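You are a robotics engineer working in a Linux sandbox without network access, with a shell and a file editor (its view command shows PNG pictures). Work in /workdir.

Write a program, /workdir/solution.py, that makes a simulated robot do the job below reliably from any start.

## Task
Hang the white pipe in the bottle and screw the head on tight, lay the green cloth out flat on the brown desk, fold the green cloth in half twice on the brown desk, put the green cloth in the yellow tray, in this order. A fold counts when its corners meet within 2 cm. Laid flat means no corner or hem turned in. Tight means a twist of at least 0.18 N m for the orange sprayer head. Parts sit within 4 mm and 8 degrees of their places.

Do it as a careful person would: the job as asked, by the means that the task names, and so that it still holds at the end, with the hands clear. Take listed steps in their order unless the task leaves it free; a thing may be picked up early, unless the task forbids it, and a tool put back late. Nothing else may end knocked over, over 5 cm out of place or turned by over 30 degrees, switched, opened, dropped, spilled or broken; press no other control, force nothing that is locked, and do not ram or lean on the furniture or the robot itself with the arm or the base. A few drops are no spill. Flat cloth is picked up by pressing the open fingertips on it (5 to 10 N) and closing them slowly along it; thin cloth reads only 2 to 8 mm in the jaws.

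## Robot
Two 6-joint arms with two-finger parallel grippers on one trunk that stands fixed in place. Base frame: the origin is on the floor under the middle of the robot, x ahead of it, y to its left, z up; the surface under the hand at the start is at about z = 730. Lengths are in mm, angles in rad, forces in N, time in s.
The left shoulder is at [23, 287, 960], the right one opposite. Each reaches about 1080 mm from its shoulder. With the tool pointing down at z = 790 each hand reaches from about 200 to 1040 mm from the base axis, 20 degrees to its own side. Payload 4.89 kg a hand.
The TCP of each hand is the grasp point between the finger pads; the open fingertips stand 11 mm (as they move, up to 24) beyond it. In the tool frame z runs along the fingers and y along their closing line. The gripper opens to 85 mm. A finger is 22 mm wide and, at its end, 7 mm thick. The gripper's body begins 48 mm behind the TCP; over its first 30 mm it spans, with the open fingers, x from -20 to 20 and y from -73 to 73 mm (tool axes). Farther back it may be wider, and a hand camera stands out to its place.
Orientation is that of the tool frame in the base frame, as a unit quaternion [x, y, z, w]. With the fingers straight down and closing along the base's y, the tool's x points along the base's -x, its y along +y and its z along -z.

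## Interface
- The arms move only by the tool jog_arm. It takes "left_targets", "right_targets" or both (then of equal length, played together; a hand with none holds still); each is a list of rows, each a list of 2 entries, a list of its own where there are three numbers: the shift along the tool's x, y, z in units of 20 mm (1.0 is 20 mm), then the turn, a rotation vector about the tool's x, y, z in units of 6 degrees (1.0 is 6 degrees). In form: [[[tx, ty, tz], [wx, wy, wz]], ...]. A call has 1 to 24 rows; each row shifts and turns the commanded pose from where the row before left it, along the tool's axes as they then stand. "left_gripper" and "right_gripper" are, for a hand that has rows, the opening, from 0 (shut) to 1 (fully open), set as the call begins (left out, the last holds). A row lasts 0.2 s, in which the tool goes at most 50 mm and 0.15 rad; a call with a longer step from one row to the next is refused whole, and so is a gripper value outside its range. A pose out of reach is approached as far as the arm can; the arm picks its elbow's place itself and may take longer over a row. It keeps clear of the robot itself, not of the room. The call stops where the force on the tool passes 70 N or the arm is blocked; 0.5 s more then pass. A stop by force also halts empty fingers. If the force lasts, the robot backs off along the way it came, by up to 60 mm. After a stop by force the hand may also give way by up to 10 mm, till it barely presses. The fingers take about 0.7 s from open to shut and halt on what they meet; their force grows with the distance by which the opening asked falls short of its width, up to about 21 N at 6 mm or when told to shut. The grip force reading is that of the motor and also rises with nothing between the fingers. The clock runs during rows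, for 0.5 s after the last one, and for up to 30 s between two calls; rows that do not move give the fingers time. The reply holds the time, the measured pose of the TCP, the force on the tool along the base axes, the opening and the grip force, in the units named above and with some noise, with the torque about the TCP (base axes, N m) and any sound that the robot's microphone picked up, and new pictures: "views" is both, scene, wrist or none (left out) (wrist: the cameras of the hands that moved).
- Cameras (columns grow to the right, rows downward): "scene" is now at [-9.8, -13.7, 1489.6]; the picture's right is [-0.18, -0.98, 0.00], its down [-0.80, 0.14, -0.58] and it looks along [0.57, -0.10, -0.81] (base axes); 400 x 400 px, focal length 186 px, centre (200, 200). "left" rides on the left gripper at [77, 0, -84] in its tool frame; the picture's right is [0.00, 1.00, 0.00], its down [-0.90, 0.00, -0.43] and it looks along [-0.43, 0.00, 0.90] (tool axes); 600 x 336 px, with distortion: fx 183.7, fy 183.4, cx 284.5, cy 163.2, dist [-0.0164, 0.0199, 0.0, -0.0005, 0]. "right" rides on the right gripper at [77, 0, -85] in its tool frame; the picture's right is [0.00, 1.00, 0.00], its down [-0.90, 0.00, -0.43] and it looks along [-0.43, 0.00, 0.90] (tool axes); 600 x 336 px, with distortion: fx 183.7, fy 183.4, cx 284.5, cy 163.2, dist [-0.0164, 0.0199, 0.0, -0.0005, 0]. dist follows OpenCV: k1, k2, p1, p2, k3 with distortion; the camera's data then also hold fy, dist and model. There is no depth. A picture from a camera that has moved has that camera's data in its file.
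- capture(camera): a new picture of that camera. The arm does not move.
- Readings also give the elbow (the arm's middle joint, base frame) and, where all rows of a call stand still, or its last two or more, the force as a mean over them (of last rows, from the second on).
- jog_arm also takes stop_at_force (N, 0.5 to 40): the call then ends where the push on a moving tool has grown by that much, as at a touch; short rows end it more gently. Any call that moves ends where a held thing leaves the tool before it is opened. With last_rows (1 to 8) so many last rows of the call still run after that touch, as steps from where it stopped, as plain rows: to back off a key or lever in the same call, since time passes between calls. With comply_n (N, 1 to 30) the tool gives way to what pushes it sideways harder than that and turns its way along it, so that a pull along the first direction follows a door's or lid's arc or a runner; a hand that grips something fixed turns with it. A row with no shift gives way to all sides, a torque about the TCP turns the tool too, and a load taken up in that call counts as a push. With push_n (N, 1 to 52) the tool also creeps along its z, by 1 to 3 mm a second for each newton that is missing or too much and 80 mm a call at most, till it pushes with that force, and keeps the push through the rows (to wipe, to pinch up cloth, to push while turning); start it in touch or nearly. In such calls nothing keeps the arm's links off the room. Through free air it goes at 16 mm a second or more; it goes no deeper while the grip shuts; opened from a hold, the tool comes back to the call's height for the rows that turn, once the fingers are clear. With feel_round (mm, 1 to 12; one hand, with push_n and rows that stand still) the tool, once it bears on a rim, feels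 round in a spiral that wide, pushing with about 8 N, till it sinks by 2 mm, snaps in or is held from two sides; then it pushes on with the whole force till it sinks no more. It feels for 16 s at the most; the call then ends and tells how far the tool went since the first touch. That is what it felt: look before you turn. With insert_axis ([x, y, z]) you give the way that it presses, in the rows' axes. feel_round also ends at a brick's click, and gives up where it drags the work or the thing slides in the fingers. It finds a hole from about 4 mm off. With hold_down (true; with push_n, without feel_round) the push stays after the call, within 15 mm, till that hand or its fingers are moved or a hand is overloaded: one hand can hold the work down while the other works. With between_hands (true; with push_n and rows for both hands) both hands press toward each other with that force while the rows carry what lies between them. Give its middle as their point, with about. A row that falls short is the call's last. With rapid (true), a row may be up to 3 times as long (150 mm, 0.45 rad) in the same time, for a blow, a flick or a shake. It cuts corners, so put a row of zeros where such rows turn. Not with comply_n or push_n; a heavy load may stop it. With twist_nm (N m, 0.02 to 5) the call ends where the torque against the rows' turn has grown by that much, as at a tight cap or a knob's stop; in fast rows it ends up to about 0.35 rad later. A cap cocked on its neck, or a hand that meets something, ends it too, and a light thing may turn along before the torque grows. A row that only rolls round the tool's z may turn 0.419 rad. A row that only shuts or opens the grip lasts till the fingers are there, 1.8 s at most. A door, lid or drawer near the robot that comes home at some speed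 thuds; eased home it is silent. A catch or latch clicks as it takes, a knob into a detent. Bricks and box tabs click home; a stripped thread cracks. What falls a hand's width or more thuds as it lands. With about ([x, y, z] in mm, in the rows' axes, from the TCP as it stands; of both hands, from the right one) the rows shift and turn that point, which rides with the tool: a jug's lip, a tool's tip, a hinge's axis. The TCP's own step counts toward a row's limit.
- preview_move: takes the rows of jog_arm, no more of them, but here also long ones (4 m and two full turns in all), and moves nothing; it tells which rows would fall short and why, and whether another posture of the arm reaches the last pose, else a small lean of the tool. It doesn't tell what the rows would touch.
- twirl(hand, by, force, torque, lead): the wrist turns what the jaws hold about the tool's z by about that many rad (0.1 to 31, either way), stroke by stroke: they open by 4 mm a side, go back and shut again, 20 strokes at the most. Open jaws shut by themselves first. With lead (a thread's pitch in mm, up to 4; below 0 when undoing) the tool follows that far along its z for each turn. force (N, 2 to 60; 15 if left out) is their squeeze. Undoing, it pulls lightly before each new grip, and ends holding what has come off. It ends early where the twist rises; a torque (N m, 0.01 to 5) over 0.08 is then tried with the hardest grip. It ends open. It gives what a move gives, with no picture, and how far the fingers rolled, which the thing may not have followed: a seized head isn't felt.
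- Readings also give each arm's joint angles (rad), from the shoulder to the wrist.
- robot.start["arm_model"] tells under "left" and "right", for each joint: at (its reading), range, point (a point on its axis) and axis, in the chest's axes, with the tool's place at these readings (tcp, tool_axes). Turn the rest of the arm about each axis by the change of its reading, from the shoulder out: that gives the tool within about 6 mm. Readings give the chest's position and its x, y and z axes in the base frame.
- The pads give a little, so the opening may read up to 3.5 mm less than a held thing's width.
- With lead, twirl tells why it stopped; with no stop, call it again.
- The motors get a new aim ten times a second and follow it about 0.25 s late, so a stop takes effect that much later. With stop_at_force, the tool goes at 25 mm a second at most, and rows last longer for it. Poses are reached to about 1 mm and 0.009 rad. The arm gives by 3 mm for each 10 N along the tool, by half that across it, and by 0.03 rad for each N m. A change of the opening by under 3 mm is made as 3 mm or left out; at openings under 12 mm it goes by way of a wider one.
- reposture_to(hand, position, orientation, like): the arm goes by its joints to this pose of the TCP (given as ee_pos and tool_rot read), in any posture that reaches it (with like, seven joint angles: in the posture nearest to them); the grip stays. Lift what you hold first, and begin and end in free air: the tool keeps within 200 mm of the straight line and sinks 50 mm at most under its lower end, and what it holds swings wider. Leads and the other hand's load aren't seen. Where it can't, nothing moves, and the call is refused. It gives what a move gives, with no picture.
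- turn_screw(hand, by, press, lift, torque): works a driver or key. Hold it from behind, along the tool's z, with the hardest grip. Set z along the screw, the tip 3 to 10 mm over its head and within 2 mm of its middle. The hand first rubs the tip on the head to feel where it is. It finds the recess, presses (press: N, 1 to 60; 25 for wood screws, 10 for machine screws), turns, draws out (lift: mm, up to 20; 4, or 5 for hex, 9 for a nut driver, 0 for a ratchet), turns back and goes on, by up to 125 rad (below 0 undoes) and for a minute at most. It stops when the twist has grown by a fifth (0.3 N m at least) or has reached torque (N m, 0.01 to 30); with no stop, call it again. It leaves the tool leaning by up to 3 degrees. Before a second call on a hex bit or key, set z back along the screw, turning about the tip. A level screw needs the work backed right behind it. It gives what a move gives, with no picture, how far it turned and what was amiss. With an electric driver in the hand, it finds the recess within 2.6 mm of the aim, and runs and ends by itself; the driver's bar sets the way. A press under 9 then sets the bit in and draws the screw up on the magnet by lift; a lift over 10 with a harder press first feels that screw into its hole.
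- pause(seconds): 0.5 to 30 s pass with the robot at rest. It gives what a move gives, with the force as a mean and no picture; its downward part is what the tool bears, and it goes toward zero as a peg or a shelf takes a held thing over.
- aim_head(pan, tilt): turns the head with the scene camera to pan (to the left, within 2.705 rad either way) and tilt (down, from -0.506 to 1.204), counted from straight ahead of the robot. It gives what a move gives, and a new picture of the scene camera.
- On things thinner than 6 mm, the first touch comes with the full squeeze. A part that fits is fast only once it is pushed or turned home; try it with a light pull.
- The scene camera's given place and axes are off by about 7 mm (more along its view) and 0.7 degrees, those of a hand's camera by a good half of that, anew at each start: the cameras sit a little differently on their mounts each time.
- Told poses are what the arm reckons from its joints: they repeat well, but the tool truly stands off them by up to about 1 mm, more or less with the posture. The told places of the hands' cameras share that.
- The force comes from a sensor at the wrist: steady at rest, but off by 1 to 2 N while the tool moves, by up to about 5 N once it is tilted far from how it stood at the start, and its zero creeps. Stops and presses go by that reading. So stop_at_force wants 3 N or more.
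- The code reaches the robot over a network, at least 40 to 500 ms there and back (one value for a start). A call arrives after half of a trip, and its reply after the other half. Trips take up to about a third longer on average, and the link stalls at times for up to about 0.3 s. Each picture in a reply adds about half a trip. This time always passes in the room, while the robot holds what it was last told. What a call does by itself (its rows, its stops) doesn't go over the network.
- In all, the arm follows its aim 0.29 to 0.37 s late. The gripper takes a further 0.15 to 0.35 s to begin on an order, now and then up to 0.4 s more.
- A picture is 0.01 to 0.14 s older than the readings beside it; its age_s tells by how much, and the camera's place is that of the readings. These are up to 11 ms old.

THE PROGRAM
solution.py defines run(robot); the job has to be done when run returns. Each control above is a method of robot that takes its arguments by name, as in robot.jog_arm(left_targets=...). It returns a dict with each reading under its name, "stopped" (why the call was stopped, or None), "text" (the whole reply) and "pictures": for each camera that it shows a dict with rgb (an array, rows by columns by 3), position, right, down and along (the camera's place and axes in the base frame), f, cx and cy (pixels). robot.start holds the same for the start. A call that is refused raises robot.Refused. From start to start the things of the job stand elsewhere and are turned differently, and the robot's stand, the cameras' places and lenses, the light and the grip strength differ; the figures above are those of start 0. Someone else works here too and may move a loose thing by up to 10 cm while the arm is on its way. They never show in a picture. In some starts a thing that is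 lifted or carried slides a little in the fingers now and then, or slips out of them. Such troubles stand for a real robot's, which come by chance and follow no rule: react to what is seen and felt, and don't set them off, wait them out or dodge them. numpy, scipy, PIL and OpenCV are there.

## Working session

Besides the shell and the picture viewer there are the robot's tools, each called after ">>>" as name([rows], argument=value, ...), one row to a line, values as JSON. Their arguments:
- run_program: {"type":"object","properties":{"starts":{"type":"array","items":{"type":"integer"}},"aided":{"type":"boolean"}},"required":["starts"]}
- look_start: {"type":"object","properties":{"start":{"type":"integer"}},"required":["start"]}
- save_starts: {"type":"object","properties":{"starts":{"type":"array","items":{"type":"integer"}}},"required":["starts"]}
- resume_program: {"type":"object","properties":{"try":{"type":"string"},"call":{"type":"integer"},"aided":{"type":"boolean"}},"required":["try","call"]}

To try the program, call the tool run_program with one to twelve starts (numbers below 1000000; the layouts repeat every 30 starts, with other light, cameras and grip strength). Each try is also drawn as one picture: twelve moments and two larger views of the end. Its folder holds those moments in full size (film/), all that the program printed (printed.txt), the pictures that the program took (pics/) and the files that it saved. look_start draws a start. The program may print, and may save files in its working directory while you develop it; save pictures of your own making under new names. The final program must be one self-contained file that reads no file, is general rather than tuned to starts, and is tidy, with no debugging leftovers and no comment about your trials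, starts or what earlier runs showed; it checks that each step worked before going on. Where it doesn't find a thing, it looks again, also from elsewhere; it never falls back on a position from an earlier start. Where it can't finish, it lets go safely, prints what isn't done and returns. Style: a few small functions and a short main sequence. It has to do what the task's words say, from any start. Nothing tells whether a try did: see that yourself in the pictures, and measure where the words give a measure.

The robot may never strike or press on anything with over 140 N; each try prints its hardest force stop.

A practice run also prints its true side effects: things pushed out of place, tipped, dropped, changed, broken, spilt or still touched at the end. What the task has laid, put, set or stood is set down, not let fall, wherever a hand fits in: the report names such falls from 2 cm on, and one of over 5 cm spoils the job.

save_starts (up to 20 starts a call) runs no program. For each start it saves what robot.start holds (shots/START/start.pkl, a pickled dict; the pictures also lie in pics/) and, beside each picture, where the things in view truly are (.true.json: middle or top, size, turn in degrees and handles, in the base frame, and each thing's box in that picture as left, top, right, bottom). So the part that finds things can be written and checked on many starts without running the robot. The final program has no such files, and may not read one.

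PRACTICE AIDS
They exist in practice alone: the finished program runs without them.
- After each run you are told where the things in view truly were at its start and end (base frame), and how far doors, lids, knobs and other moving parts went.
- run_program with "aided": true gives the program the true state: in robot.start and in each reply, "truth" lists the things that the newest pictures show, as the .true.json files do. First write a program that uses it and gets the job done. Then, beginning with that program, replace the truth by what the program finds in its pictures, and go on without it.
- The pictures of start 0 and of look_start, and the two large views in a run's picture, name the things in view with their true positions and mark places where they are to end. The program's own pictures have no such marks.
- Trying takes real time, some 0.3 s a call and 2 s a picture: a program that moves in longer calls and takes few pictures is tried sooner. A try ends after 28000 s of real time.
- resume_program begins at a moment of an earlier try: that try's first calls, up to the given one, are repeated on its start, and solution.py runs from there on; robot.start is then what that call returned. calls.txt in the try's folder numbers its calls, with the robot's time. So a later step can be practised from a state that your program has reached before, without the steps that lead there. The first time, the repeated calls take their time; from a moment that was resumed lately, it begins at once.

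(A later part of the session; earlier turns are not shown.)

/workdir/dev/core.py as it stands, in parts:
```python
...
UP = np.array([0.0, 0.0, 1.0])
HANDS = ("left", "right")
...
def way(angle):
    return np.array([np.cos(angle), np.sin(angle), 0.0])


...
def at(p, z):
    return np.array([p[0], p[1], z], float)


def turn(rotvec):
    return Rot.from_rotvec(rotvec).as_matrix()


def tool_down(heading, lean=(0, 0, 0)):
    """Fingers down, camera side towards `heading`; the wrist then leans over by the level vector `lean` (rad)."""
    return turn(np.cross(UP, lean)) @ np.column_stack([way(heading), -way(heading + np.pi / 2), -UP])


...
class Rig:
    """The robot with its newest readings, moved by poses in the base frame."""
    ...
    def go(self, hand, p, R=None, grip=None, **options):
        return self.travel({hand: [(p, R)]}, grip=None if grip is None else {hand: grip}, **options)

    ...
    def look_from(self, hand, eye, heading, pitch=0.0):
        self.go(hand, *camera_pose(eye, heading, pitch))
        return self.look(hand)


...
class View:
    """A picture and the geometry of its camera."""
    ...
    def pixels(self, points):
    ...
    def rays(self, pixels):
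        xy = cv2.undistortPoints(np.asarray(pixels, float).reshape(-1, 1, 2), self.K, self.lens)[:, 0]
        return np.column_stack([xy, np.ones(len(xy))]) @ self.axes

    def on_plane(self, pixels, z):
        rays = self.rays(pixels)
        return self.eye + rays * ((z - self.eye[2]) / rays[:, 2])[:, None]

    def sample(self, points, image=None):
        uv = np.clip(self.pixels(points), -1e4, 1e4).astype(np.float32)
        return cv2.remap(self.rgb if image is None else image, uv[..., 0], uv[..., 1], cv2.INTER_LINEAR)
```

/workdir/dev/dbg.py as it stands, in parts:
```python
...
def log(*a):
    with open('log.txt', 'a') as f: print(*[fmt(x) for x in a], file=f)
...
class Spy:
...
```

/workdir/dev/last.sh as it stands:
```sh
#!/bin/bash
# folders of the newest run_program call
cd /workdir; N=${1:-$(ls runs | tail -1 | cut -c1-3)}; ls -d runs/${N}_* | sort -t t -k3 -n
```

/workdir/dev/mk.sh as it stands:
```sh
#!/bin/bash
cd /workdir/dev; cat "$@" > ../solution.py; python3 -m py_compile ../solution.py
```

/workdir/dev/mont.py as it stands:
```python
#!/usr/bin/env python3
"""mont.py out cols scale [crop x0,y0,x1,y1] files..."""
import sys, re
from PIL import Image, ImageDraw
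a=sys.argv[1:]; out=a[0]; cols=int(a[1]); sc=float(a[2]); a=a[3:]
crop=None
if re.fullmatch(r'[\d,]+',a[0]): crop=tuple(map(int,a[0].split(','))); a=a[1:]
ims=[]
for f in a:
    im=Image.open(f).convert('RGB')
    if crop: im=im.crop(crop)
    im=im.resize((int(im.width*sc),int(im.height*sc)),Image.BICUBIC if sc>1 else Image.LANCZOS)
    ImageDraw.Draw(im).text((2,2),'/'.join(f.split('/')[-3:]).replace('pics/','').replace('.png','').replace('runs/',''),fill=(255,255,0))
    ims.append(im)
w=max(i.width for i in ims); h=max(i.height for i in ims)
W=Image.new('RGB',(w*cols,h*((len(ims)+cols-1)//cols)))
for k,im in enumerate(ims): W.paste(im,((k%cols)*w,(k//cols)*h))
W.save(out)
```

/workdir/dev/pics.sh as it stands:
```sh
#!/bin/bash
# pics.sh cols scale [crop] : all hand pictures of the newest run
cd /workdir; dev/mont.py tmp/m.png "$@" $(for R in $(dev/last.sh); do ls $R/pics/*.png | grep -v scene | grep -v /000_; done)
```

```bash
cd /workdir; R=$(dev/last.sh); cut -c1-130 $R/log.txt | tail -n +3 | grep -v -e stop_at -e capture; dev/pics.sh 2 1.6 120,90,470,260
```

```text
#2 t142   l [449.0, 399.7, 1099.5] F[-1, -1, 0] Tz-0.06 w85.2 g0
#3 t145 pinch_at {'right_gripper': 0.47058823529411764} r [593.0, 70.3, 765.3] F[0, 0, 0] Tz0.00 w40.5 g0
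      = cloth [[317, 334, 747], [322, 61, 743], [609, 55, 731], [585, 293, 731]] 0.97 top 747
#5 t150 grip<pinch_at {'push_n': 7, 'right_gripper': 0.0} r [593.3, 69.6, 755.3] F[0, 0, 7] Tz0.01 w2.5 g21
      = cloth [[320, 323, 747], [336, 51, 743], [594, 56, 732], [587, 292, 731]] 0.91 top 747
#7 t152 grip {'right_gripper': 0.5882352941176471} r [593.3, 69.5, 754.8] F[0, 0, 0] Tz0.00 w50.0 g0
      = cloth [[320, 323, 747], [336, 51, 743], [617, 55, 731], [588, 291, 731]] 0.94 top 747
#8 t153   r [591.7, 69.5, 781.8] F[0, 0, 0] Tz0.00 w50.0 g0
#9 t155 look_from  r [600.8, 86.4, 788.1] F[0, 1, -1] Tz-0.06 w50.0 g0
after 0 [617.0, 55.0, 731.0]
#11 t157 pinch_at {'right_gripper': 0.47058823529411764} r [593.2, 69.3, 764.4] F[0, 0, 0] Tz-0.01 w40.0 g0
      = cloth [[320, 323, 747], [336, 51, 743], [619, 55, 731], [588, 291, 731]] 0.94 top 747
#13 t163 grip<pinch_at {'push_n': 7, 'right_gripper': 0.0} r [593.5, 69.2, 755.7] F[1, 1, 7] Tz-0.01 w2.5 g21
      = cloth [[323, 315, 747], [350, 44, 743], [595, 52, 730], [592, 288, 731]] 0.92 top 747
#15 t174  {'seconds': 10}
#16 t176 grip {'right_gripper': 0.5882352941176471} r [593.5, 69.1, 755.7] F[0, 0, 0] Tz-0.01 w50.5 g0
      = cloth [[323, 316, 747], [349, 44, 743], [619, 47, 731], [593, 288, 731]] 0.94 top 747
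#17 t177   r [593.3, 68.9, 782.1] F[0, 0, 0] Tz-0.02 w50.5 g0
      = cloth [[323, 316, 747], [349, 44, 743], [622, 49, 731], [593, 288, 731]] 0.94 top 747
#18 t179 look_from  r [599.9, 86.0, 788.2] F[0, 1, -1] Tz-0.06 w50.5 g0
after 10 [622.0, 49.0, 731.0]
#20 t181 pinch_at {'right_gripper': 0.47058823529411764} r [593.1, 69.7, 764.5] F[0, 0, 0] Tz0.00 w40.5 g0
      = cloth [[323, 316, 747], [349, 44, 743], [623, 49, 731], [593, 288, 731]] 0.94 top 747
#22 t189 grip<pinch_at {'push_n': 7, 'right_gripper': 0.0} r [593.7, 69.8, 755.6] F[1, 0, 7] Tz0.00 w3.2 g6
      = cloth [[327, 311, 747], [354, 40, 743], [604, 49, 731], [594, 286, 731]] 0.92 top 747
#24 t220  {'seconds': 30}
#25 t222 grip {'right_gripper': 0.5882352941176471} r [593.8, 69.8, 755.8] F[0, 0, 0] Tz0.00 w50.5 g0
      = cloth [[326, 311, 747], [353, 40, 743], [620, 46, 731], [595, 286, 731]] 0.93 top 747
#26 t223   r [592.7, 69.0, 781.9] F[0, 0, 0] Tz-0.02 w50.5 g0
      = cloth [[326, 311, 747], [353, 40, 743], [633, 50, 731], [596, 286, 731]] 0.95 top 747
#27 t225 look_from  r [600.3, 86.8, 788.1] F[0, 1, 0] Tz-0.07 w50.5 g0
after 30 [633.0, 50.0, 731.0]
```

View /workdir/tmp/m.png

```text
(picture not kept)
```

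```bash
cd /workdir/dev
ls ../runs | tail -3
```

```text
017_start0
018_start0
019_start0
```

```bash
cd /workdir; dev/mont.py tmp/m.png 3 2.2 170,185,400,300 shots/{0,1,2,3,4,5}/pics/000_left.png shots/{0,1,2,3,4,5}/pics/000_right.png; python3 - <<'E'
import pickle, numpy as np
exec(open('/workdir/dev/core.py').read())
for s in (0,1,2):
    d=pickle.load(open(f'/workdir/shots/{s}/start.pkl','rb'))
    for h in HANDS:
        v=View(d['pictures'][h]); p=np.array(d[h+'_ee_pos']); R=Rot.from_quat(d[h+'_tool_rot']).as_matrix()
        print(s,h,np.round(R.T@(v.eye-p),2), np.round(v.axes@R,3).tolist(), np.round(v.pixels([p+R@[11,y,11] for y in(-42.5,42.5)]),1).tolist(), d[h+'_width'])
E
```

```text
0 left [ 7.70e+01  5.00e-02 -8.55e+01] [[-0.002, 1.0, 0.001], [-0.903, -0.001, -0.43], [-0.43, -0.002, 0.903]] [[217.4, 191.9], [352.3, 191.8]] 85.2
0 right [ 76.13   0.21 -85.15] [[-0.003, 1.0, 0.0], [-0.903, -0.002, -0.43], [-0.43, -0.001, 0.903]] [[216.6, 191.2], [352.3, 190.9]] 85.2
1 left [ 77.77   0.1  -86.04] [[-0.0, 1.0, 0.0], [-0.902, -0.0, -0.432], [-0.432, -0.001, 0.902]] [[217.5, 192.1], [351.4, 192.1]] 85.3
1 right [ 75.83  -0.24 -85.25] [[-0.0, 1.0, 0.001], [-0.903, -0.0, -0.43], [-0.43, -0.001, 0.903]] [[217.1, 190.6], [352.9, 190.5]] 85.3
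2 left [ 77.1   0.4 -85.7] [[0.0, 1.0, 0.001], [-0.902, 0.001, -0.431], [-0.431, -0.001, 0.902]] [[216.7, 191.5], [351.3, 191.6]] 85.1
2 right [ 76.7  -1.4 -85.5] [[-0.0, 1.0, 0.0], [-0.902, -0.0, -0.431], [-0.431, -0.001, 0.902]] [[219.3, 191.3], [354.3, 191.2]] 85.1
```

View /workdir/tmp/m.png

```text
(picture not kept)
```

```bash
cd /workdir/dev; cat > t_cal.py <<'E'
import pickle, glob, copy
exec(open('/workdir/dev/core.py').read())
from scipy.optimize import minimize
def line(a, b, n):
    return np.linspace(np.array(a, float), np.array(b, float), n)
def finger_outline(grow, tip=11.0):
    x, y0, y1, z = 11 + grow, 42.5 - grow, 49.0 + grow, tip + grow
    half = np.vstack([line([x, 44, z], [x, 47.5, z], 10), line([9, y0, z], [-9, y0, z], 10), line([-x, y0, tip - 2], [-x, y0, tip - 26], 10)])
    return np.vstack([half, half * [1, -1, 1]])
def calibrate(v, p, R):
    g = np.log(cv2.GaussianBlur(v.rgb.astype(np.float32).mean(2), (0, 0), 0.6) + 8)
    def score(shifts, grow):
        s = np.reshape(shifts, (-1, 1, 3))
        o, i = (v.sample(p + (finger_outline(k * grow) - s) @ R.T, g) for k in (1, -1))
        return np.minimum(o - i, 0.5).mean(1) if grow > 1 else (o - i).mean(1)
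    G = np.mgrid[-8:8.1:1, -8:8.1:1, -8:8.1:1].reshape(3, -1).T
    s = G[np.argmax(score(G, 1.2))]
    for st in (0.25, 0.06):
        GG = s + G * st; s = GG[np.argmax(score(GG, 0.7))]
    return s, score(s, .7)[0]
if __name__ == '__main__':
    out = []
    for s in range(30):
        d = pickle.load(open(f'/workdir/shots/{s}/start.pkl', 'rb'))
        for h in HANDS:
            v = View(d['pictures'][h]); p = np.array(d[h + '_ee_pos']); R = Rot.from_quat(d[h + '_tool_rot']).as_matrix()
            sh, sc = calibrate(v, p, R); told = R.T @ (v.eye - p)
            out.append([*sh, *told, sc])
    out = np.array(out); np.set_printoptions(precision=2, suppress=True, linewidth=150)
    print(out[:8]); print(out.mean(0), out.std(0), out[:, 6].min())
    for name, X in (('shift', out[:, :3]), ('abs', out[:, :3] + out[:, 3:6])):
        r = least_squares(lambda c: np.linalg.norm(X - c[:3], axis=1) - c[3], [*X.mean(0), 4]); print(name, r.x, r.fun.std())
    for f in sorted(glob.glob('/workdir/runs/017_start0/c*.pkl'))[:9]:
        d = pickle.load(open(f, 'rb')); h = d['cam']
        if h == 'scene': continue
        p = np.array(d['now'][h + '_ee_pos']); R = Rot.from_quat(d['now'][h + '_tool_rot']).as_matrix()
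        print(h, R.T @ (View(d['pic']).eye - p), (View(d['pic']).axes @ R)[2] * 100)
E
python3 t_cal.py
```

```text
[[  1.31  -4.94   6.94  77.     0.05 -85.5    0.7 ]
 [  6.56  -2.06   0.88  76.13   0.21 -85.15   0.62]
 [ -2.51   1.63  -0.37  77.77   0.1  -86.04   0.64]
 [  6.5    3.44   0.5   75.83  -0.24 -85.25   0.67]
 [  2.32   1.06  -4.52  77.1    0.4  -85.7    0.65]
 [ -5.8    3.94   7.42  76.7   -1.4  -85.5    0.72]
 [ -3.12   4.56   6.36  76.5   -0.25 -85.6    0.78]
 [ -5.31  -3.19   6.5   77.5    1.03 -85.2    0.69]]
[  0.55   0.18   2.78  76.85  -0.   -85.45   0.74] [3.31 3.06 4.81 0.6  0.64 0.25 0.08] 0.5635536313056946
shift [ 0.57 -0.72  3.13  6.32] 2.1123897079362366
abs [ 77.87  -1.04 -82.35   6.27] 2.0498419347798147
left [ 76.59  -0.39 -85.6 ] [-43.12   0.01  90.23]
right [ 76.49  -0.52 -85.33] [-42.79  -0.03  90.38]
left [ 76.62  -0.68 -85.63] [-43.14   0.01  90.22]
right [ 76.58  -0.84 -84.96] [-42.83  -0.16  90.37]
left [ 76.78  -0.48 -85.51] [-43.23  -0.14  90.17]
right [ 76.5   -0.78 -85.1 ] [-42.95  -0.18  90.31]
left [ 76.36  -0.4  -85.12] [-43.18  -0.02  90.2 ]
right [ 76.38  -0.74 -85.31] [-42.83  -0.2   90.37]
```

```bash
cd /workdir/dev; cat > e15.py <<'E'
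def run(robot):
    robot = Spy(robot); rig = Rig(robot); T = robot.truth
    t = np.array(T['yellow tray']['centre']); c = np.array(T['green cloth']['centre'])
    rig.go('left', [450, 400, 1100])
    for hd, z, pitch, off in ((np.pi, 1130, 0.2, 20), (np.pi / 2, 1050, 0.1, 20), (-np.pi / 2, 1050, 0.1, 20), (np.pi, 1045, 0.1, 20)):
        rig.look_from('right', at(t - way(hd) * off * 0 + way(hd) * 10, z), hd, pitch)
    rig.go('right', [450, -300, 1100], tool_down(np.pi))
    for hd, z, pitch, off in ((np.pi, 1130, 0.2, 20), (np.pi / 2, 960, 0.1, 20), (-np.pi / 2, 960, 0.1, 20), (np.pi, 950, 0.3, 20)):
        rig.look_from('left', at(c + way(hd) * 10, z), hd, pitch)
E
./mk.sh core.py dbg.py e15.py
```

```text
(no output)
```

>>> run_program(starts=[0,1,2,5,7,8,10,11], aided=true)

```text
start 0: the program ran to its end; ended at 33 s after 18 calls; force stops 0; side effects: none; picture: runs/020_start0/film.png
truly, at the start (base frame, mm): small bottle middle [513.0, -252.0, 809.0], turned 88.0 degrees; suction pipe middle [563.0, -395.0, 741.0], turned 88.0 degrees; orange sprayer head middle [613.0, -270.0, 764.0], turned 88.0 degrees; green cloth middle [594.0, 196.0, 753.0], its own corners [[619.0, 189.0, 734.0], [629.0, 97.0, 747.0], [576.0, 127.0, 737.0], [641.0, 296.0, 732.0]], 19% lying open; brown desk top [613.0, -95.0, 730.0], turned -90.0 degrees; round tray top [566.0, -333.0, 734.0], turned 88.0 degrees; yellow tray middle [566.0, -333.0, 756.0], turned 88.0 degrees
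truly, at the end (base frame, mm): small bottle middle [513.0, -252.0, 809.0], turned 88.0 degrees; suction pipe middle [563.0, -395.0, 741.0], turned 88.0 degrees; orange sprayer head middle [613.0, -270.0, 764.0], turned 88.0 degrees; green cloth middle [594.0, 196.0, 753.0], its own corners [[619.0, 189.0, 734.0], [629.0, 97.0, 747.0], [576.0, 127.0, 737.0], [641.0, 296.0, 732.0]], 19% lying open; brown desk top [613.0, -95.0, 730.0], turned -90.0 degrees; round tray top [566.0, -333.0, 734.0], turned 88.0 degrees; yellow tray middle [566.0, -333.0, 756.0], turned 88.0 degrees

start 1: the program ran to its end; ended at 39 s after 18 calls; force stops 0; side effects: none; picture: runs/020_start1/film.png
truly, at the start (base frame, mm): small bottle middle [596.0, -223.0, 809.0], turned 64.0 degrees; suction pipe middle [582.0, -373.0, 741.0], turned 64.0 degrees; orange sprayer head middle [679.0, -281.0, 764.0], turned 64.0 degrees; green cloth middle [634.0, 144.0, 752.0], its own corners [[660.0, 129.0, 731.0], [658.0, 44.0, 746.0], [577.0, 119.0, 761.0], [695.0, 241.0, 732.0]], 22% lying open; brown desk top [713.0, -145.0, 730.0], turned -90.0 degrees; round tray top [610.0, -319.0, 734.0], turned 64.0 degrees; yellow tray middle [610.0, -319.0, 756.0], turned 64.0 degrees
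truly, at the end (base frame, mm): small bottle middle [596.0, -223.0, 809.0], turned 64.0 degrees; suction pipe middle [582.0, -373.0, 741.0], turned 64.0 degrees; orange sprayer head middle [679.0, -281.0, 764.0], turned 64.0 degrees; green cloth middle [634.0, 144.0, 752.0], its own corners [[660.0, 129.0, 731.0], [658.0, 44.0, 746.0], [577.0, 119.0, 761.0], [695.0, 241.0, 732.0]], 22% lying open; brown desk top [713.0, -145.0, 730.0], turned -90.0 degrees; round tray top [610.0, -319.0, 734.0], turned 64.0 degrees; yellow tray middle [610.0, -319.0, 756.0], turned 64.0 degrees

start 2: the program ran to its end; ended at 33 s after 18 calls; force stops 0; side effects: none; picture: runs/020_start2/film.png
truly, at the start (base frame, mm): small bottle middle [401.0, -266.0, 809.0], turned 163.0 degrees; suction pipe middle [552.0, -256.0, 741.0], turned 163.0 degrees; orange sprayer head middle [446.0, -175.0, 764.0], turned 163.0 degrees; green cloth middle [540.0, 185.0, 749.0], its own corners [[590.0, 203.0, 732.0], [637.0, 119.0, 758.0], [498.0, 191.0, 731.0], [552.0, 293.0, 738.0]], 27% lying open; brown desk top [613.0, -45.0, 730.0], turned -90.0 degrees; round tray top [494.0, -237.0, 734.0], turned 163.0 degrees; yellow tray middle [494.0, -237.0, 756.0], turned 163.0 degrees
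truly, at the end (base frame, mm): small bottle middle [401.0, -266.0, 809.0], turned 163.0 degrees; suction pipe middle [552.0, -256.0, 741.0], turned 163.0 degrees; orange sprayer head middle [446.0, -175.0, 764.0], turned 163.0 degrees; green cloth middle [540.0, 185.0, 749.0], its own corners [[590.0, 203.0, 732.0], [637.0, 119.0, 758.0], [498.0, 191.0, 731.0], [552.0, 293.0, 738.0]], 27% lying open; brown desk top [613.0, -45.0, 730.0], turned -90.0 degrees; round tray top [494.0, -237.0, 734.0], turned 163.0 degrees; yellow tray middle [494.0, -237.0, 756.0], turned 163.0 degrees

start 5: the program ran to its end; ended at 34 s after 18 calls; force stops 0; side effects: none; picture: runs/020_start5/film.png
truly, at the start (base frame, mm): small bottle middle [686.0, -351.0, 809.0], turned -155.0 degrees; suction pipe middle [792.0, -243.0, 741.0], turned -155.0 degrees; orange sprayer head middle [658.0, -254.0, 764.0], turned -155.0 degrees; green cloth middle [691.0, 148.0, 754.0], its own corners [[717.0, 156.0, 735.0], [756.0, 76.0, 739.0], [649.0, 138.0, 787.0], [696.0, 270.0, 731.0]], 23% lying open; brown desk top [713.0, -145.0, 730.0], turned -90.0 degrees; round tray top [736.0, -268.0, 734.0], turned -155.0 degrees; yellow tray middle [736.0, -268.0, 756.0], turned -155.0 degrees
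truly, at the end (base frame, mm): small bottle middle [686.0, -351.0, 809.0], turned -155.0 degrees; suction pipe middle [792.0, -243.0, 741.0], turned -155.0 degrees; orange sprayer head middle [658.0, -254.0, 764.0], turned -155.0 degrees; green cloth middle [691.0, 148.0, 754.0], its own corners [[717.0, 156.0, 735.0], [756.0, 76.0, 739.0], [649.0, 138.0, 787.0], [696.0, 270.0, 731.0]], 23% lying open; brown desk top [713.0, -145.0, 730.0], turned -90.0 degrees; round tray top [736.0, -268.0, 734.0], turned -155.0 degrees; yellow tray middle [736.0, -268.0, 756.0], turned -155.0 degrees

start 7: the program ran to its end; ended at 33 s after 18 calls; force stops 0; side effects: none; picture: runs/020_start7/film.png
truly, at the start (base frame, mm): small bottle middle [754.0, -464.0, 809.0], turned -93.0 degrees; suction pipe middle [706.0, -320.0, 741.0], turned -93.0 degrees; orange sprayer head middle [654.0, -444.0, 764.0], turned -93.0 degrees; green cloth middle [571.0, 212.0, 749.0], its own corners [[601.0, 203.0, 731.0], [627.0, 126.0, 739.0], [527.0, 196.0, 766.0], [609.0, 335.0, 732.0]], 23% lying open; brown desk top [663.0, -45.0, 730.0], turned -90.0 degrees; round tray top [702.0, -382.0, 734.0], turned -93.0 degrees; yellow tray middle [702.0, -382.0, 756.0], turned -93.0 degrees
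truly, at the end (base frame, mm): small bottle middle [754.0, -464.0, 809.0], turned -93.0 degrees; suction pipe middle [706.0, -320.0, 741.0], turned -93.0 degrees; orange sprayer head middle [654.0, -444.0, 764.0], turned -93.0 degrees; green cloth middle [571.0, 212.0, 749.0], its own corners [[601.0, 203.0, 731.0], [627.0, 126.0, 739.0], [527.0, 196.0, 766.0], [609.0, 335.0, 732.0]], 23% lying open; brown desk top [663.0, -45.0, 730.0], turned -90.0 degrees; round tray top [702.0, -382.0, 734.0], turned -93.0 degrees; yellow tray middle [702.0, -382.0, 756.0], turned -93.0 degrees

start 8: the program ran to its end; ended at 34 s after 18 calls; force stops 0; side effects: none; picture: runs/020_start8/film.png
truly, at the start (base frame, mm): small bottle middle [666.0, -435.0, 809.0], turned -93.0 degrees; suction pipe middle [618.0, -291.0, 741.0], turned -93.0 degrees; orange sprayer head middle [567.0, -415.0, 764.0], turned -93.0 degrees; green cloth middle [707.0, 222.0, 753.0], its own corners [[738.0, 220.0, 731.0], [760.0, 141.0, 742.0], [659.0, 180.0, 755.0], [739.0, 330.0, 732.0]], 21% lying open; brown desk top [713.0, -45.0, 730.0], turned -90.0 degrees; round tray top [615.0, -352.0, 734.0], turned -93.0 degrees; yellow tray middle [615.0, -352.0, 756.0], turned -93.0 degrees
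truly, at the end (base frame, mm): small bottle middle [666.0, -435.0, 809.0], turned -93.0 degrees; suction pipe middle [618.0, -291.0, 741.0], turned -93.0 degrees; orange sprayer head middle [567.0, -415.0, 764.0], turned -93.0 degrees; green cloth middle [707.0, 222.0, 753.0], its own corners [[738.0, 220.0, 731.0], [760.0, 141.0, 742.0], [659.0, 180.0, 755.0], [739.0, 330.0, 732.0]], 21% lying open; brown desk top [713.0, -45.0, 730.0], turned -90.0 degrees; round tray top [615.0, -352.0, 734.0], turned -93.0 degrees; yellow tray middle [615.0, -352.0, 756.0], turned -93.0 degrees

start 10: the program ran to its end; ended at 36 s after 18 calls; force stops 0; side effects: none; picture: runs/020_start10/film.png
truly, at the start (base frame, mm): small bottle middle [440.0, -398.0, 809.0], turned 150.0 degrees; suction pipe middle [590.0, -422.0, 741.0], turned 150.0 degrees; orange sprayer head middle [504.0, -319.0, 764.0], turned 150.0 degrees; green cloth middle [635.0, 299.0, 753.0], its own corners [[689.0, 287.0, 731.0], [678.0, 206.0, 761.0], [588.0, 329.0, 731.0], [693.0, 385.0, 735.0]], 25% lying open; brown desk top [663.0, 5.0, 730.0], turned -90.0 degrees; round tray top [537.0, -391.0, 734.0], turned 150.0 degrees; yellow tray middle [537.0, -391.0, 756.0], turned 150.0 degrees
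truly, at the end (base frame, mm): small bottle middle [440.0, -398.0, 809.0], turned 150.0 degrees; suction pipe middle [590.0, -422.0, 741.0], turned 150.0 degrees; orange sprayer head middle [504.0, -319.0, 764.0], turned 150.0 degrees; green cloth middle [635.0, 299.0, 753.0], its own corners [[689.0, 287.0, 731.0], [678.0, 206.0, 761.0], [588.0, 329.0, 731.0], [693.0, 385.0, 735.0]], 25% lying open; brown desk top [663.0, 5.0, 730.0], turned -90.0 degrees; round tray top [537.0, -391.0, 734.0], turned 150.0 degrees; yellow tray middle [537.0, -391.0, 756.0], turned 150.0 degrees

start 11: the program ran to its end; ended at 34 s after 18 calls; force stops 0; side effects: none; picture: runs/020_start11/film.png
truly, at the start (base frame, mm): small bottle middle [690.0, -290.0, 809.0], turned -34.0 degrees; suction pipe middle [542.0, -256.0, 741.0], turned -34.0 degrees; orange sprayer head middle [622.0, -364.0, 764.0], turned -34.0 degrees; green cloth middle [595.0, 271.0, 751.0], its own corners [[631.0, 279.0, 733.0], [664.0, 188.0, 757.0], [587.0, 191.0, 731.0], [611.0, 375.0, 732.0]], 21% lying open; brown desk top [663.0, 5.0, 730.0], turned -90.0 degrees; round tray top [593.0, -291.0, 734.0], turned -34.0 degrees; yellow tray middle [593.0, -291.0, 756.0], turned -34.0 degrees
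truly, at the end (base frame, mm): small bottle middle [690.0, -290.0, 809.0], turned -34.0 degrees; suction pipe middle [542.0, -256.0, 741.0], turned -34.0 degrees; orange sprayer head middle [622.0, -364.0, 764.0], turned -34.0 degrees; green cloth middle [595.0, 271.0, 751.0], its own corners [[631.0, 279.0, 733.0], [664.0, 188.0, 757.0], [587.0, 191.0, 731.0], [611.0, 375.0, 732.0]], 21% lying open; brown desk top [663.0, 5.0, 730.0], turned -90.0 degrees; round tray top [593.0, -291.0, 734.0], turned -34.0 degrees; yellow tray middle [593.0, -291.0, 756.0], turned -34.0 degrees
```

```bash
cd /workdir; grep -h -c -i "reach" $(for r in $(dev/last.sh); do echo $r/log.txt; done) | xargs; dev/mont.py tmp/m.png 4 0.62 $(for R in $(dev/last.sh | sed -n '1p;4p'); do ls $R/pics/*.png | grep -v scene | grep -v /000_; done)
```

```text
0 0 0 0 0 0 0 0
```

View /workdir/tmp/m.png

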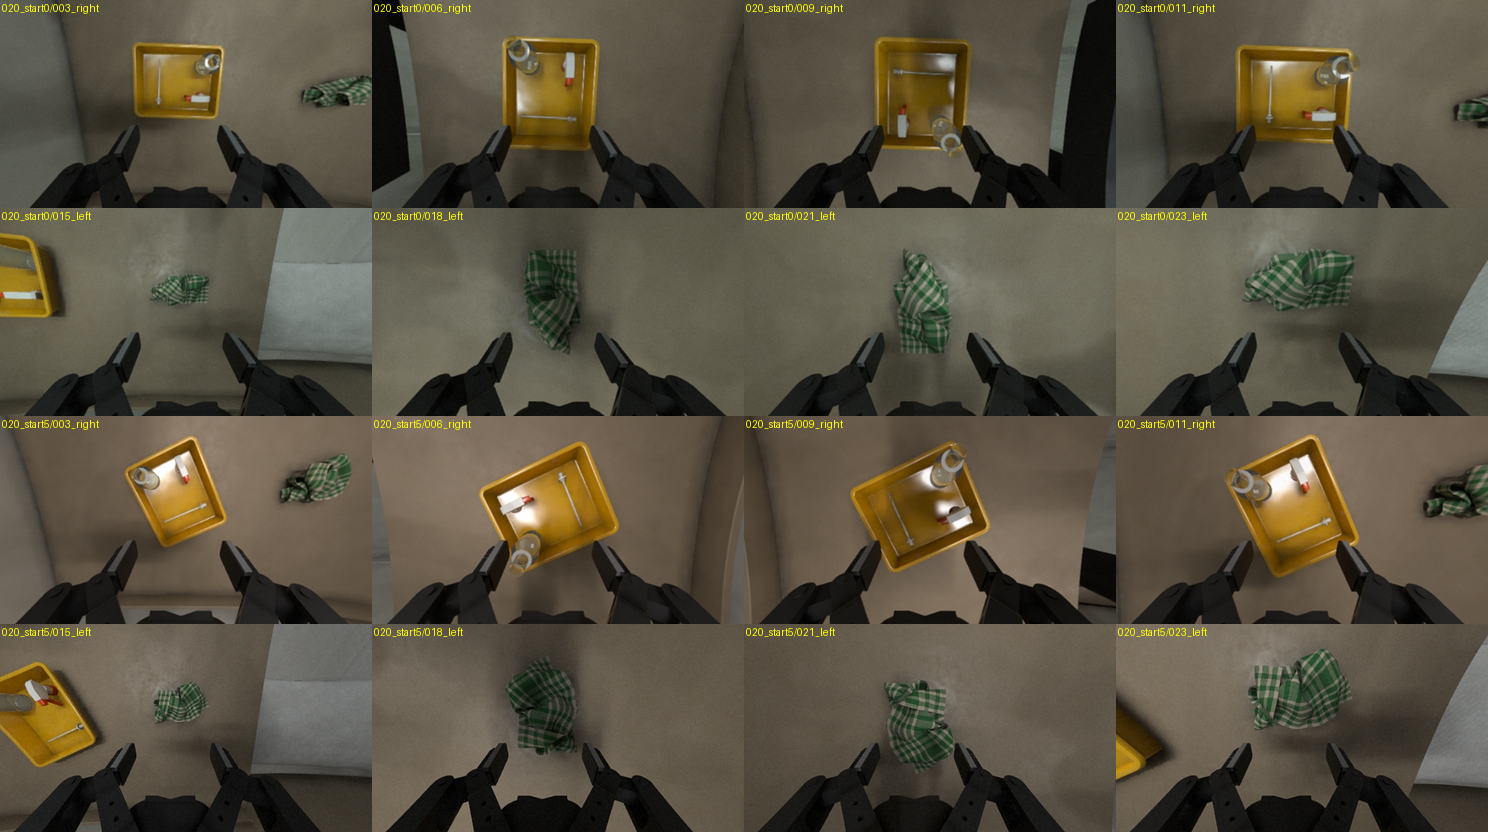

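```bash
cd /workdir/dev; cat > t_cal2.py <<'E'
exec(open('/workdir/dev/t_cal.py').read().split("if __name__")[0])
np.set_printoptions(precision=2, suppress=True, linewidth=170)
def load(f):
    d = pickle.load(open(f, 'rb')); h = d['cam']
    return View(d['pic']), np.array(d['now'][h + '_ee_pos']), Rot.from_quat(d['now'][h + '_tool_rot']).as_matrix(), d['truth']
def rim_pixels(v):
    up = cv2.resize(v.rgb.astype(np.float32), None, fx=4, fy=4, interpolation=cv2.INTER_CUBIC)
    y = (up[..., 0] + up[..., 1]) / 2 - up[..., 2]
    m = (y / (up.mean(2) + 10) > 0.6)
    m = cv2.morphologyEx(m.astype(np.uint8), cv2.MORPH_OPEN, np.ones((5, 5)))
    c = max(cv2.findContours(m, cv2.RETR_EXTERNAL, cv2.CHAIN_APPROX_NONE)[0], key=cv2.contourArea)[::6, 0]
    return (c + .5) / 4 - .5
def adj(v, R, x):
    w = copy.copy(v); w.eye = v.eye + R @ x[:3]; w.axes = v.axes @ (R @ turn(np.radians(x[3:6])) @ R.T).T
    w.K = v.K * [[1 + x[6] / 100, 1, 1], [1, 1 + x[6] / 100, 1], [1, 1, 1]]; return w
for s in (0, 1, 2, 5, 7, 8, 10, 11):
    D = [load(f) for f in sorted(glob.glob(f'/workdir/runs/020_start{s}/c*.pkl'))[:4]]
    t = D[0][3]['yellow tray']; px = [rim_pixels(d[0]) for d in D]
    def res(x):
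        out = []
        for (v, p, R, _), q in zip(D, px):
            P = (adj(v, R, x).on_plane(q, 781) - [x[7], x[8], 0]) @ turn(UP * x[9])
            e = np.abs(P[:, :2]) - [x[10] - 12, x[11] - 12]
            out.append(np.linalg.norm(np.maximum(e, 0), axis=1) + np.minimum(e.max(1), 0) - 12)
        return np.concatenate(out + [[x[6] * 30, (x[10] - 135) * 30]])
    x0 = [0] * 7 + t['centre'][:2] + [np.radians(t['yaw']), 135, 113]
    r = least_squares(res, x0, loss='cauchy', f_scale=1.5); r = least_squares(res, r.x, loss='cauchy', f_scale=.6)
    fs = np.array([calibrate(*d[:3])[0] for d in D])
    print(s, r.x[:7], r.x[7:9] - t['centre'][:2], r.x[10:], 'mad %.2f' % np.median(abs(r.fun)), '| fingers', np.median(fs, 0), fs.std(0), 'with rot', calibrate(adj(D[0][0], D[0][2], r.x * [0,0,0,1,1,1,1,0,0,0,0,0]), *D[0][1:3])[0])
E
python3 t_cal2.py
```

```text
0 [ -99.73    0.45  248.51   -0.9    28.68    6.29 2914.18] [1.24 0.06] [5.49 3.18] mad 0.02 | fingers [ 5.73 -2.22  1.14] [0.14 0.5  0.53] with rot [-10.48 -10.48 -10.48]
1 [ 2.22  1.97  0.87 -0.41  0.13  0.21  0.  ] [ 1.49 -1.1 ] [133.36 111.47] mad 0.81 | fingers [5.52 3.53 0.62] [0.15 0.89 0.34] with rot [ 5.52  3.19 -0.17]
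2 [-100.18    0.51  249.93    6.39   11.46  -18.43 5322.11] [15.13 -1.25] [135.    0.4] mad 0.00 | fingers [-6.18  3.19  7.56] [1.08 0.79 0.54] with rot [-10.48 -10.48 -10.48]
5 [-100.09    0.81  250.21  -12.51   10.61   34.67 4032.34] [-95.34  -0.21] [135.     0.52] mad 0.01 | fingers [-0.08 -1.66  6.75] [0.49 0.49 0.54] with rot [-10.48 -10.48 -10.48]
7 [ 1.75 -2.25 -5.43 -0.2   0.06 -0.14  1.84] [0.28 0.94] [133.19 111.31] mad 0.62 | fingers [ 1.97 -2.03 -1.  ] [0.85 0.56 0.61] with rot [ 2.52 -3.25 -3.12]
8 [-16.82   1.24   7.44  -2.07   2.56   5.14  -0.  ] [-0.39 -0.89] [124.04 103.49] mad 1.89 | fingers [ 4.38  2.47 -4.69] [0.64 0.57 0.69] with rot [-1.37  9.5   1.48]
10 [ 0.8   1.32 -2.17 -0.24  0.18 -0.61  3.29] [ 1.23 -1.02] [130.44 110.86] mad 1.26 | fingers [0.23 3.69 2.72] [0.59 0.53 0.46] with rot [ 0.7   2.25 -1.31]
11 [-100.4     0.69  250.47   11.35   10.11  -31.64 8697.96] [-96.05  -1.85] [135.     0.26] mad 0.00 | fingers [-1.05  3.47  3.72] [1.15 0.64 0.8 ] with rot [-10.48 -10.48 -10.48]
```

```bash
cd /workdir/dev; cat > t_cal3.py <<'E'
exec(open('/workdir/dev/t_cal2.py').read().split("for s in (0, 1")[0])
import itertools
sift = cv2.SIFT_create(contrastThreshold=0.015)
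def feats(v):
    g = cv2.resize(v.rgb[..., 0], None, fx=3, fy=3, interpolation=cv2.INTER_CUBIC)
    m = np.zeros_like(g); m[:560] = 1; m[:800, 720:990] = 1
    k, d = sift.detectAndCompute(g, m)
    return (np.array([x.pt for x in k]) - .25 + .5) / 3 - .5, d
def gap(a, b, pa, pb):
    ra, rb = a.rays(pa), b.rays(pb); ra /= np.linalg.norm(ra, axis=1)[:, None]; rb /= np.linalg.norm(rb, axis=1)[:, None]
    A = np.eye(3) * 2 - ra[:, :, None] * ra[:, None] - rb[:, :, None] * rb[:, None]
    y = (a.eye - ra * (ra @ a.eye)[:, None]) + (b.eye - rb * (rb @ b.eye)[:, None])
    return np.linalg.solve(A + 1e-9 * np.eye(3), y[..., None])[..., 0]
for s in (0, 1, 2, 5, 7, 8, 10, 11):
    D = [load(f) for f in sorted(glob.glob(f'/workdir/runs/020_start{s}/c*.pkl'))[4:]]
    F = [feats(d[0]) for d in D]; fs = np.median([calibrate(*d[:3])[0] for d in D], 0)
    tracks = []
    for i, j in itertools.combinations(range(4), 2):
        m = [a for a, b in cv2.BFMatcher().knnMatch(F[i][1], F[j][1], 2) if a.distance < .75 * b.distance]
        pa, pb = F[i][0][[a.queryIdx for a in m]], F[j][0][[a.trainIdx for a in m]]
        ok = np.linalg.norm(D[i][0].on_plane(pa, 750) - D[j][0].on_plane(pb, 750), axis=1) < 25
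        tracks.append((i, j, pa[ok], pb[ok]))
    # merge into three-view tracks
    pts = {}
    for i, j, pa, pb in tracks:
        for a, b in zip(pa, pb):
            ka, kb = (i, *np.round(a, 2)), (j, *np.round(b, 2)); g = pts.get(ka, set()) | pts.get(kb, set()) | {ka, kb}
            for k in g: pts[k] = g
    G = [sorted(g) for g in {frozenset(g) for g in pts.values()} if len({k[0] for k in g}) == len(g) >= 3]
    obs = np.array([(n, *k) for n, g in enumerate(G) for k in g]); n = obs[:, 0].astype(int)
    def solve(x):
        V = [adj(d[0], d[2], x) for d in D]; r = np.zeros((len(obs), 3)); e = r.copy()
        for i, v in enumerate(V):
            k = obs[:, 1] == i; r[k] = v.rays(obs[k, 2:]); e[k] = v.eye
        r /= np.linalg.norm(r, axis=1)[:, None]; Pm = np.eye(3) - r[:, :, None] * r[:, None]
        A = np.zeros((len(G), 3, 3)); y = np.zeros((len(G), 3)); np.add.at(A, n, Pm); np.add.at(y, n, (Pm @ e[..., None])[..., 0])
        X = np.linalg.solve(A, y[..., None])[..., 0]
        return X, ((Pm @ (X[n] - e)[..., None])[..., 0] / np.linalg.norm(X[n] - e, axis=1)[:, None] * 184).ravel()
    r = least_squares(lambda x: np.r_[solve(x)[1], x[6] * 10, x[:3] * .03], np.zeros(7), loss='cauchy', f_scale=.3)
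    X = solve(r.x)[0]
    print(s, len(G), r.x[:6], 'mad %.2f' % np.median(abs(r.fun)), 'z10 %.0f' % np.percentile(X[:, 2], 8), '| fingers', fs, 'with rot', calibrate(adj(D[1][0], D[1][2], r.x * [0,0,0,1,1,1,1]), *D[1][1:3])[0])
E
python3 t_cal3.py
```

```text
0 113 [ 1.39 -5.28  3.19 -0.06 -0.16  0.2 ] mad 0.06 z10 735 | fingers [ 0.45 -4.69  6.69] with rot [ 1.   -4.44  6.94]
1 164 [-1.28  1.97 -5.45  0.16 -0.19  0.05] mad 0.05 z10 752 | fingers [-3.18  1.88 -0.97] with rot [-2.06  2.87 -2.12]
2 156 [  4.05   0.52 -11.27  -0.06  -0.32  -0.41] mad 0.05 z10 746 | fingers [ 1.92  0.97 -4.94] with rot [ 1.58  0.56 -6.36]
5 150 [  5.28   3.13 -10.9   -0.16  -0.48  -0.62] mad 0.05 z10 751 | fingers [ 3.55  4.06 -6.84] with rot [ 5.    2.75 -7.  ]
7 157 [ 0.74  2.37 -1.47 -0.22 -0.4   0.04] mad 0.04 z10 737 | fingers [-0.49  2.88  1.97] with rot [1.12 2.62 2.07]
8 162 [-0.58 -0.94  5.46  0.26 -0.34 -0.17] mad 0.06 z10 741 | fingers [-1.48 -1.12  8.47] with rot [-0.48 -1.19  7.87]
10 124 [ 0.36  1.53 -3.12 -0.27  0.16 -0.22] mad 0.06 z10 740 | fingers [ 0.52  2.41 -0.39] with rot [ 0.    1.31 -0.44]
11 79 [ 4.45 -1.71  6.63  0.14 -0.65  0.3 ] mad 0.05 z10 739 | fingers [ 2.67 -2.66  9.93] with rot [ 4.27 -1.62 10.48]
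```

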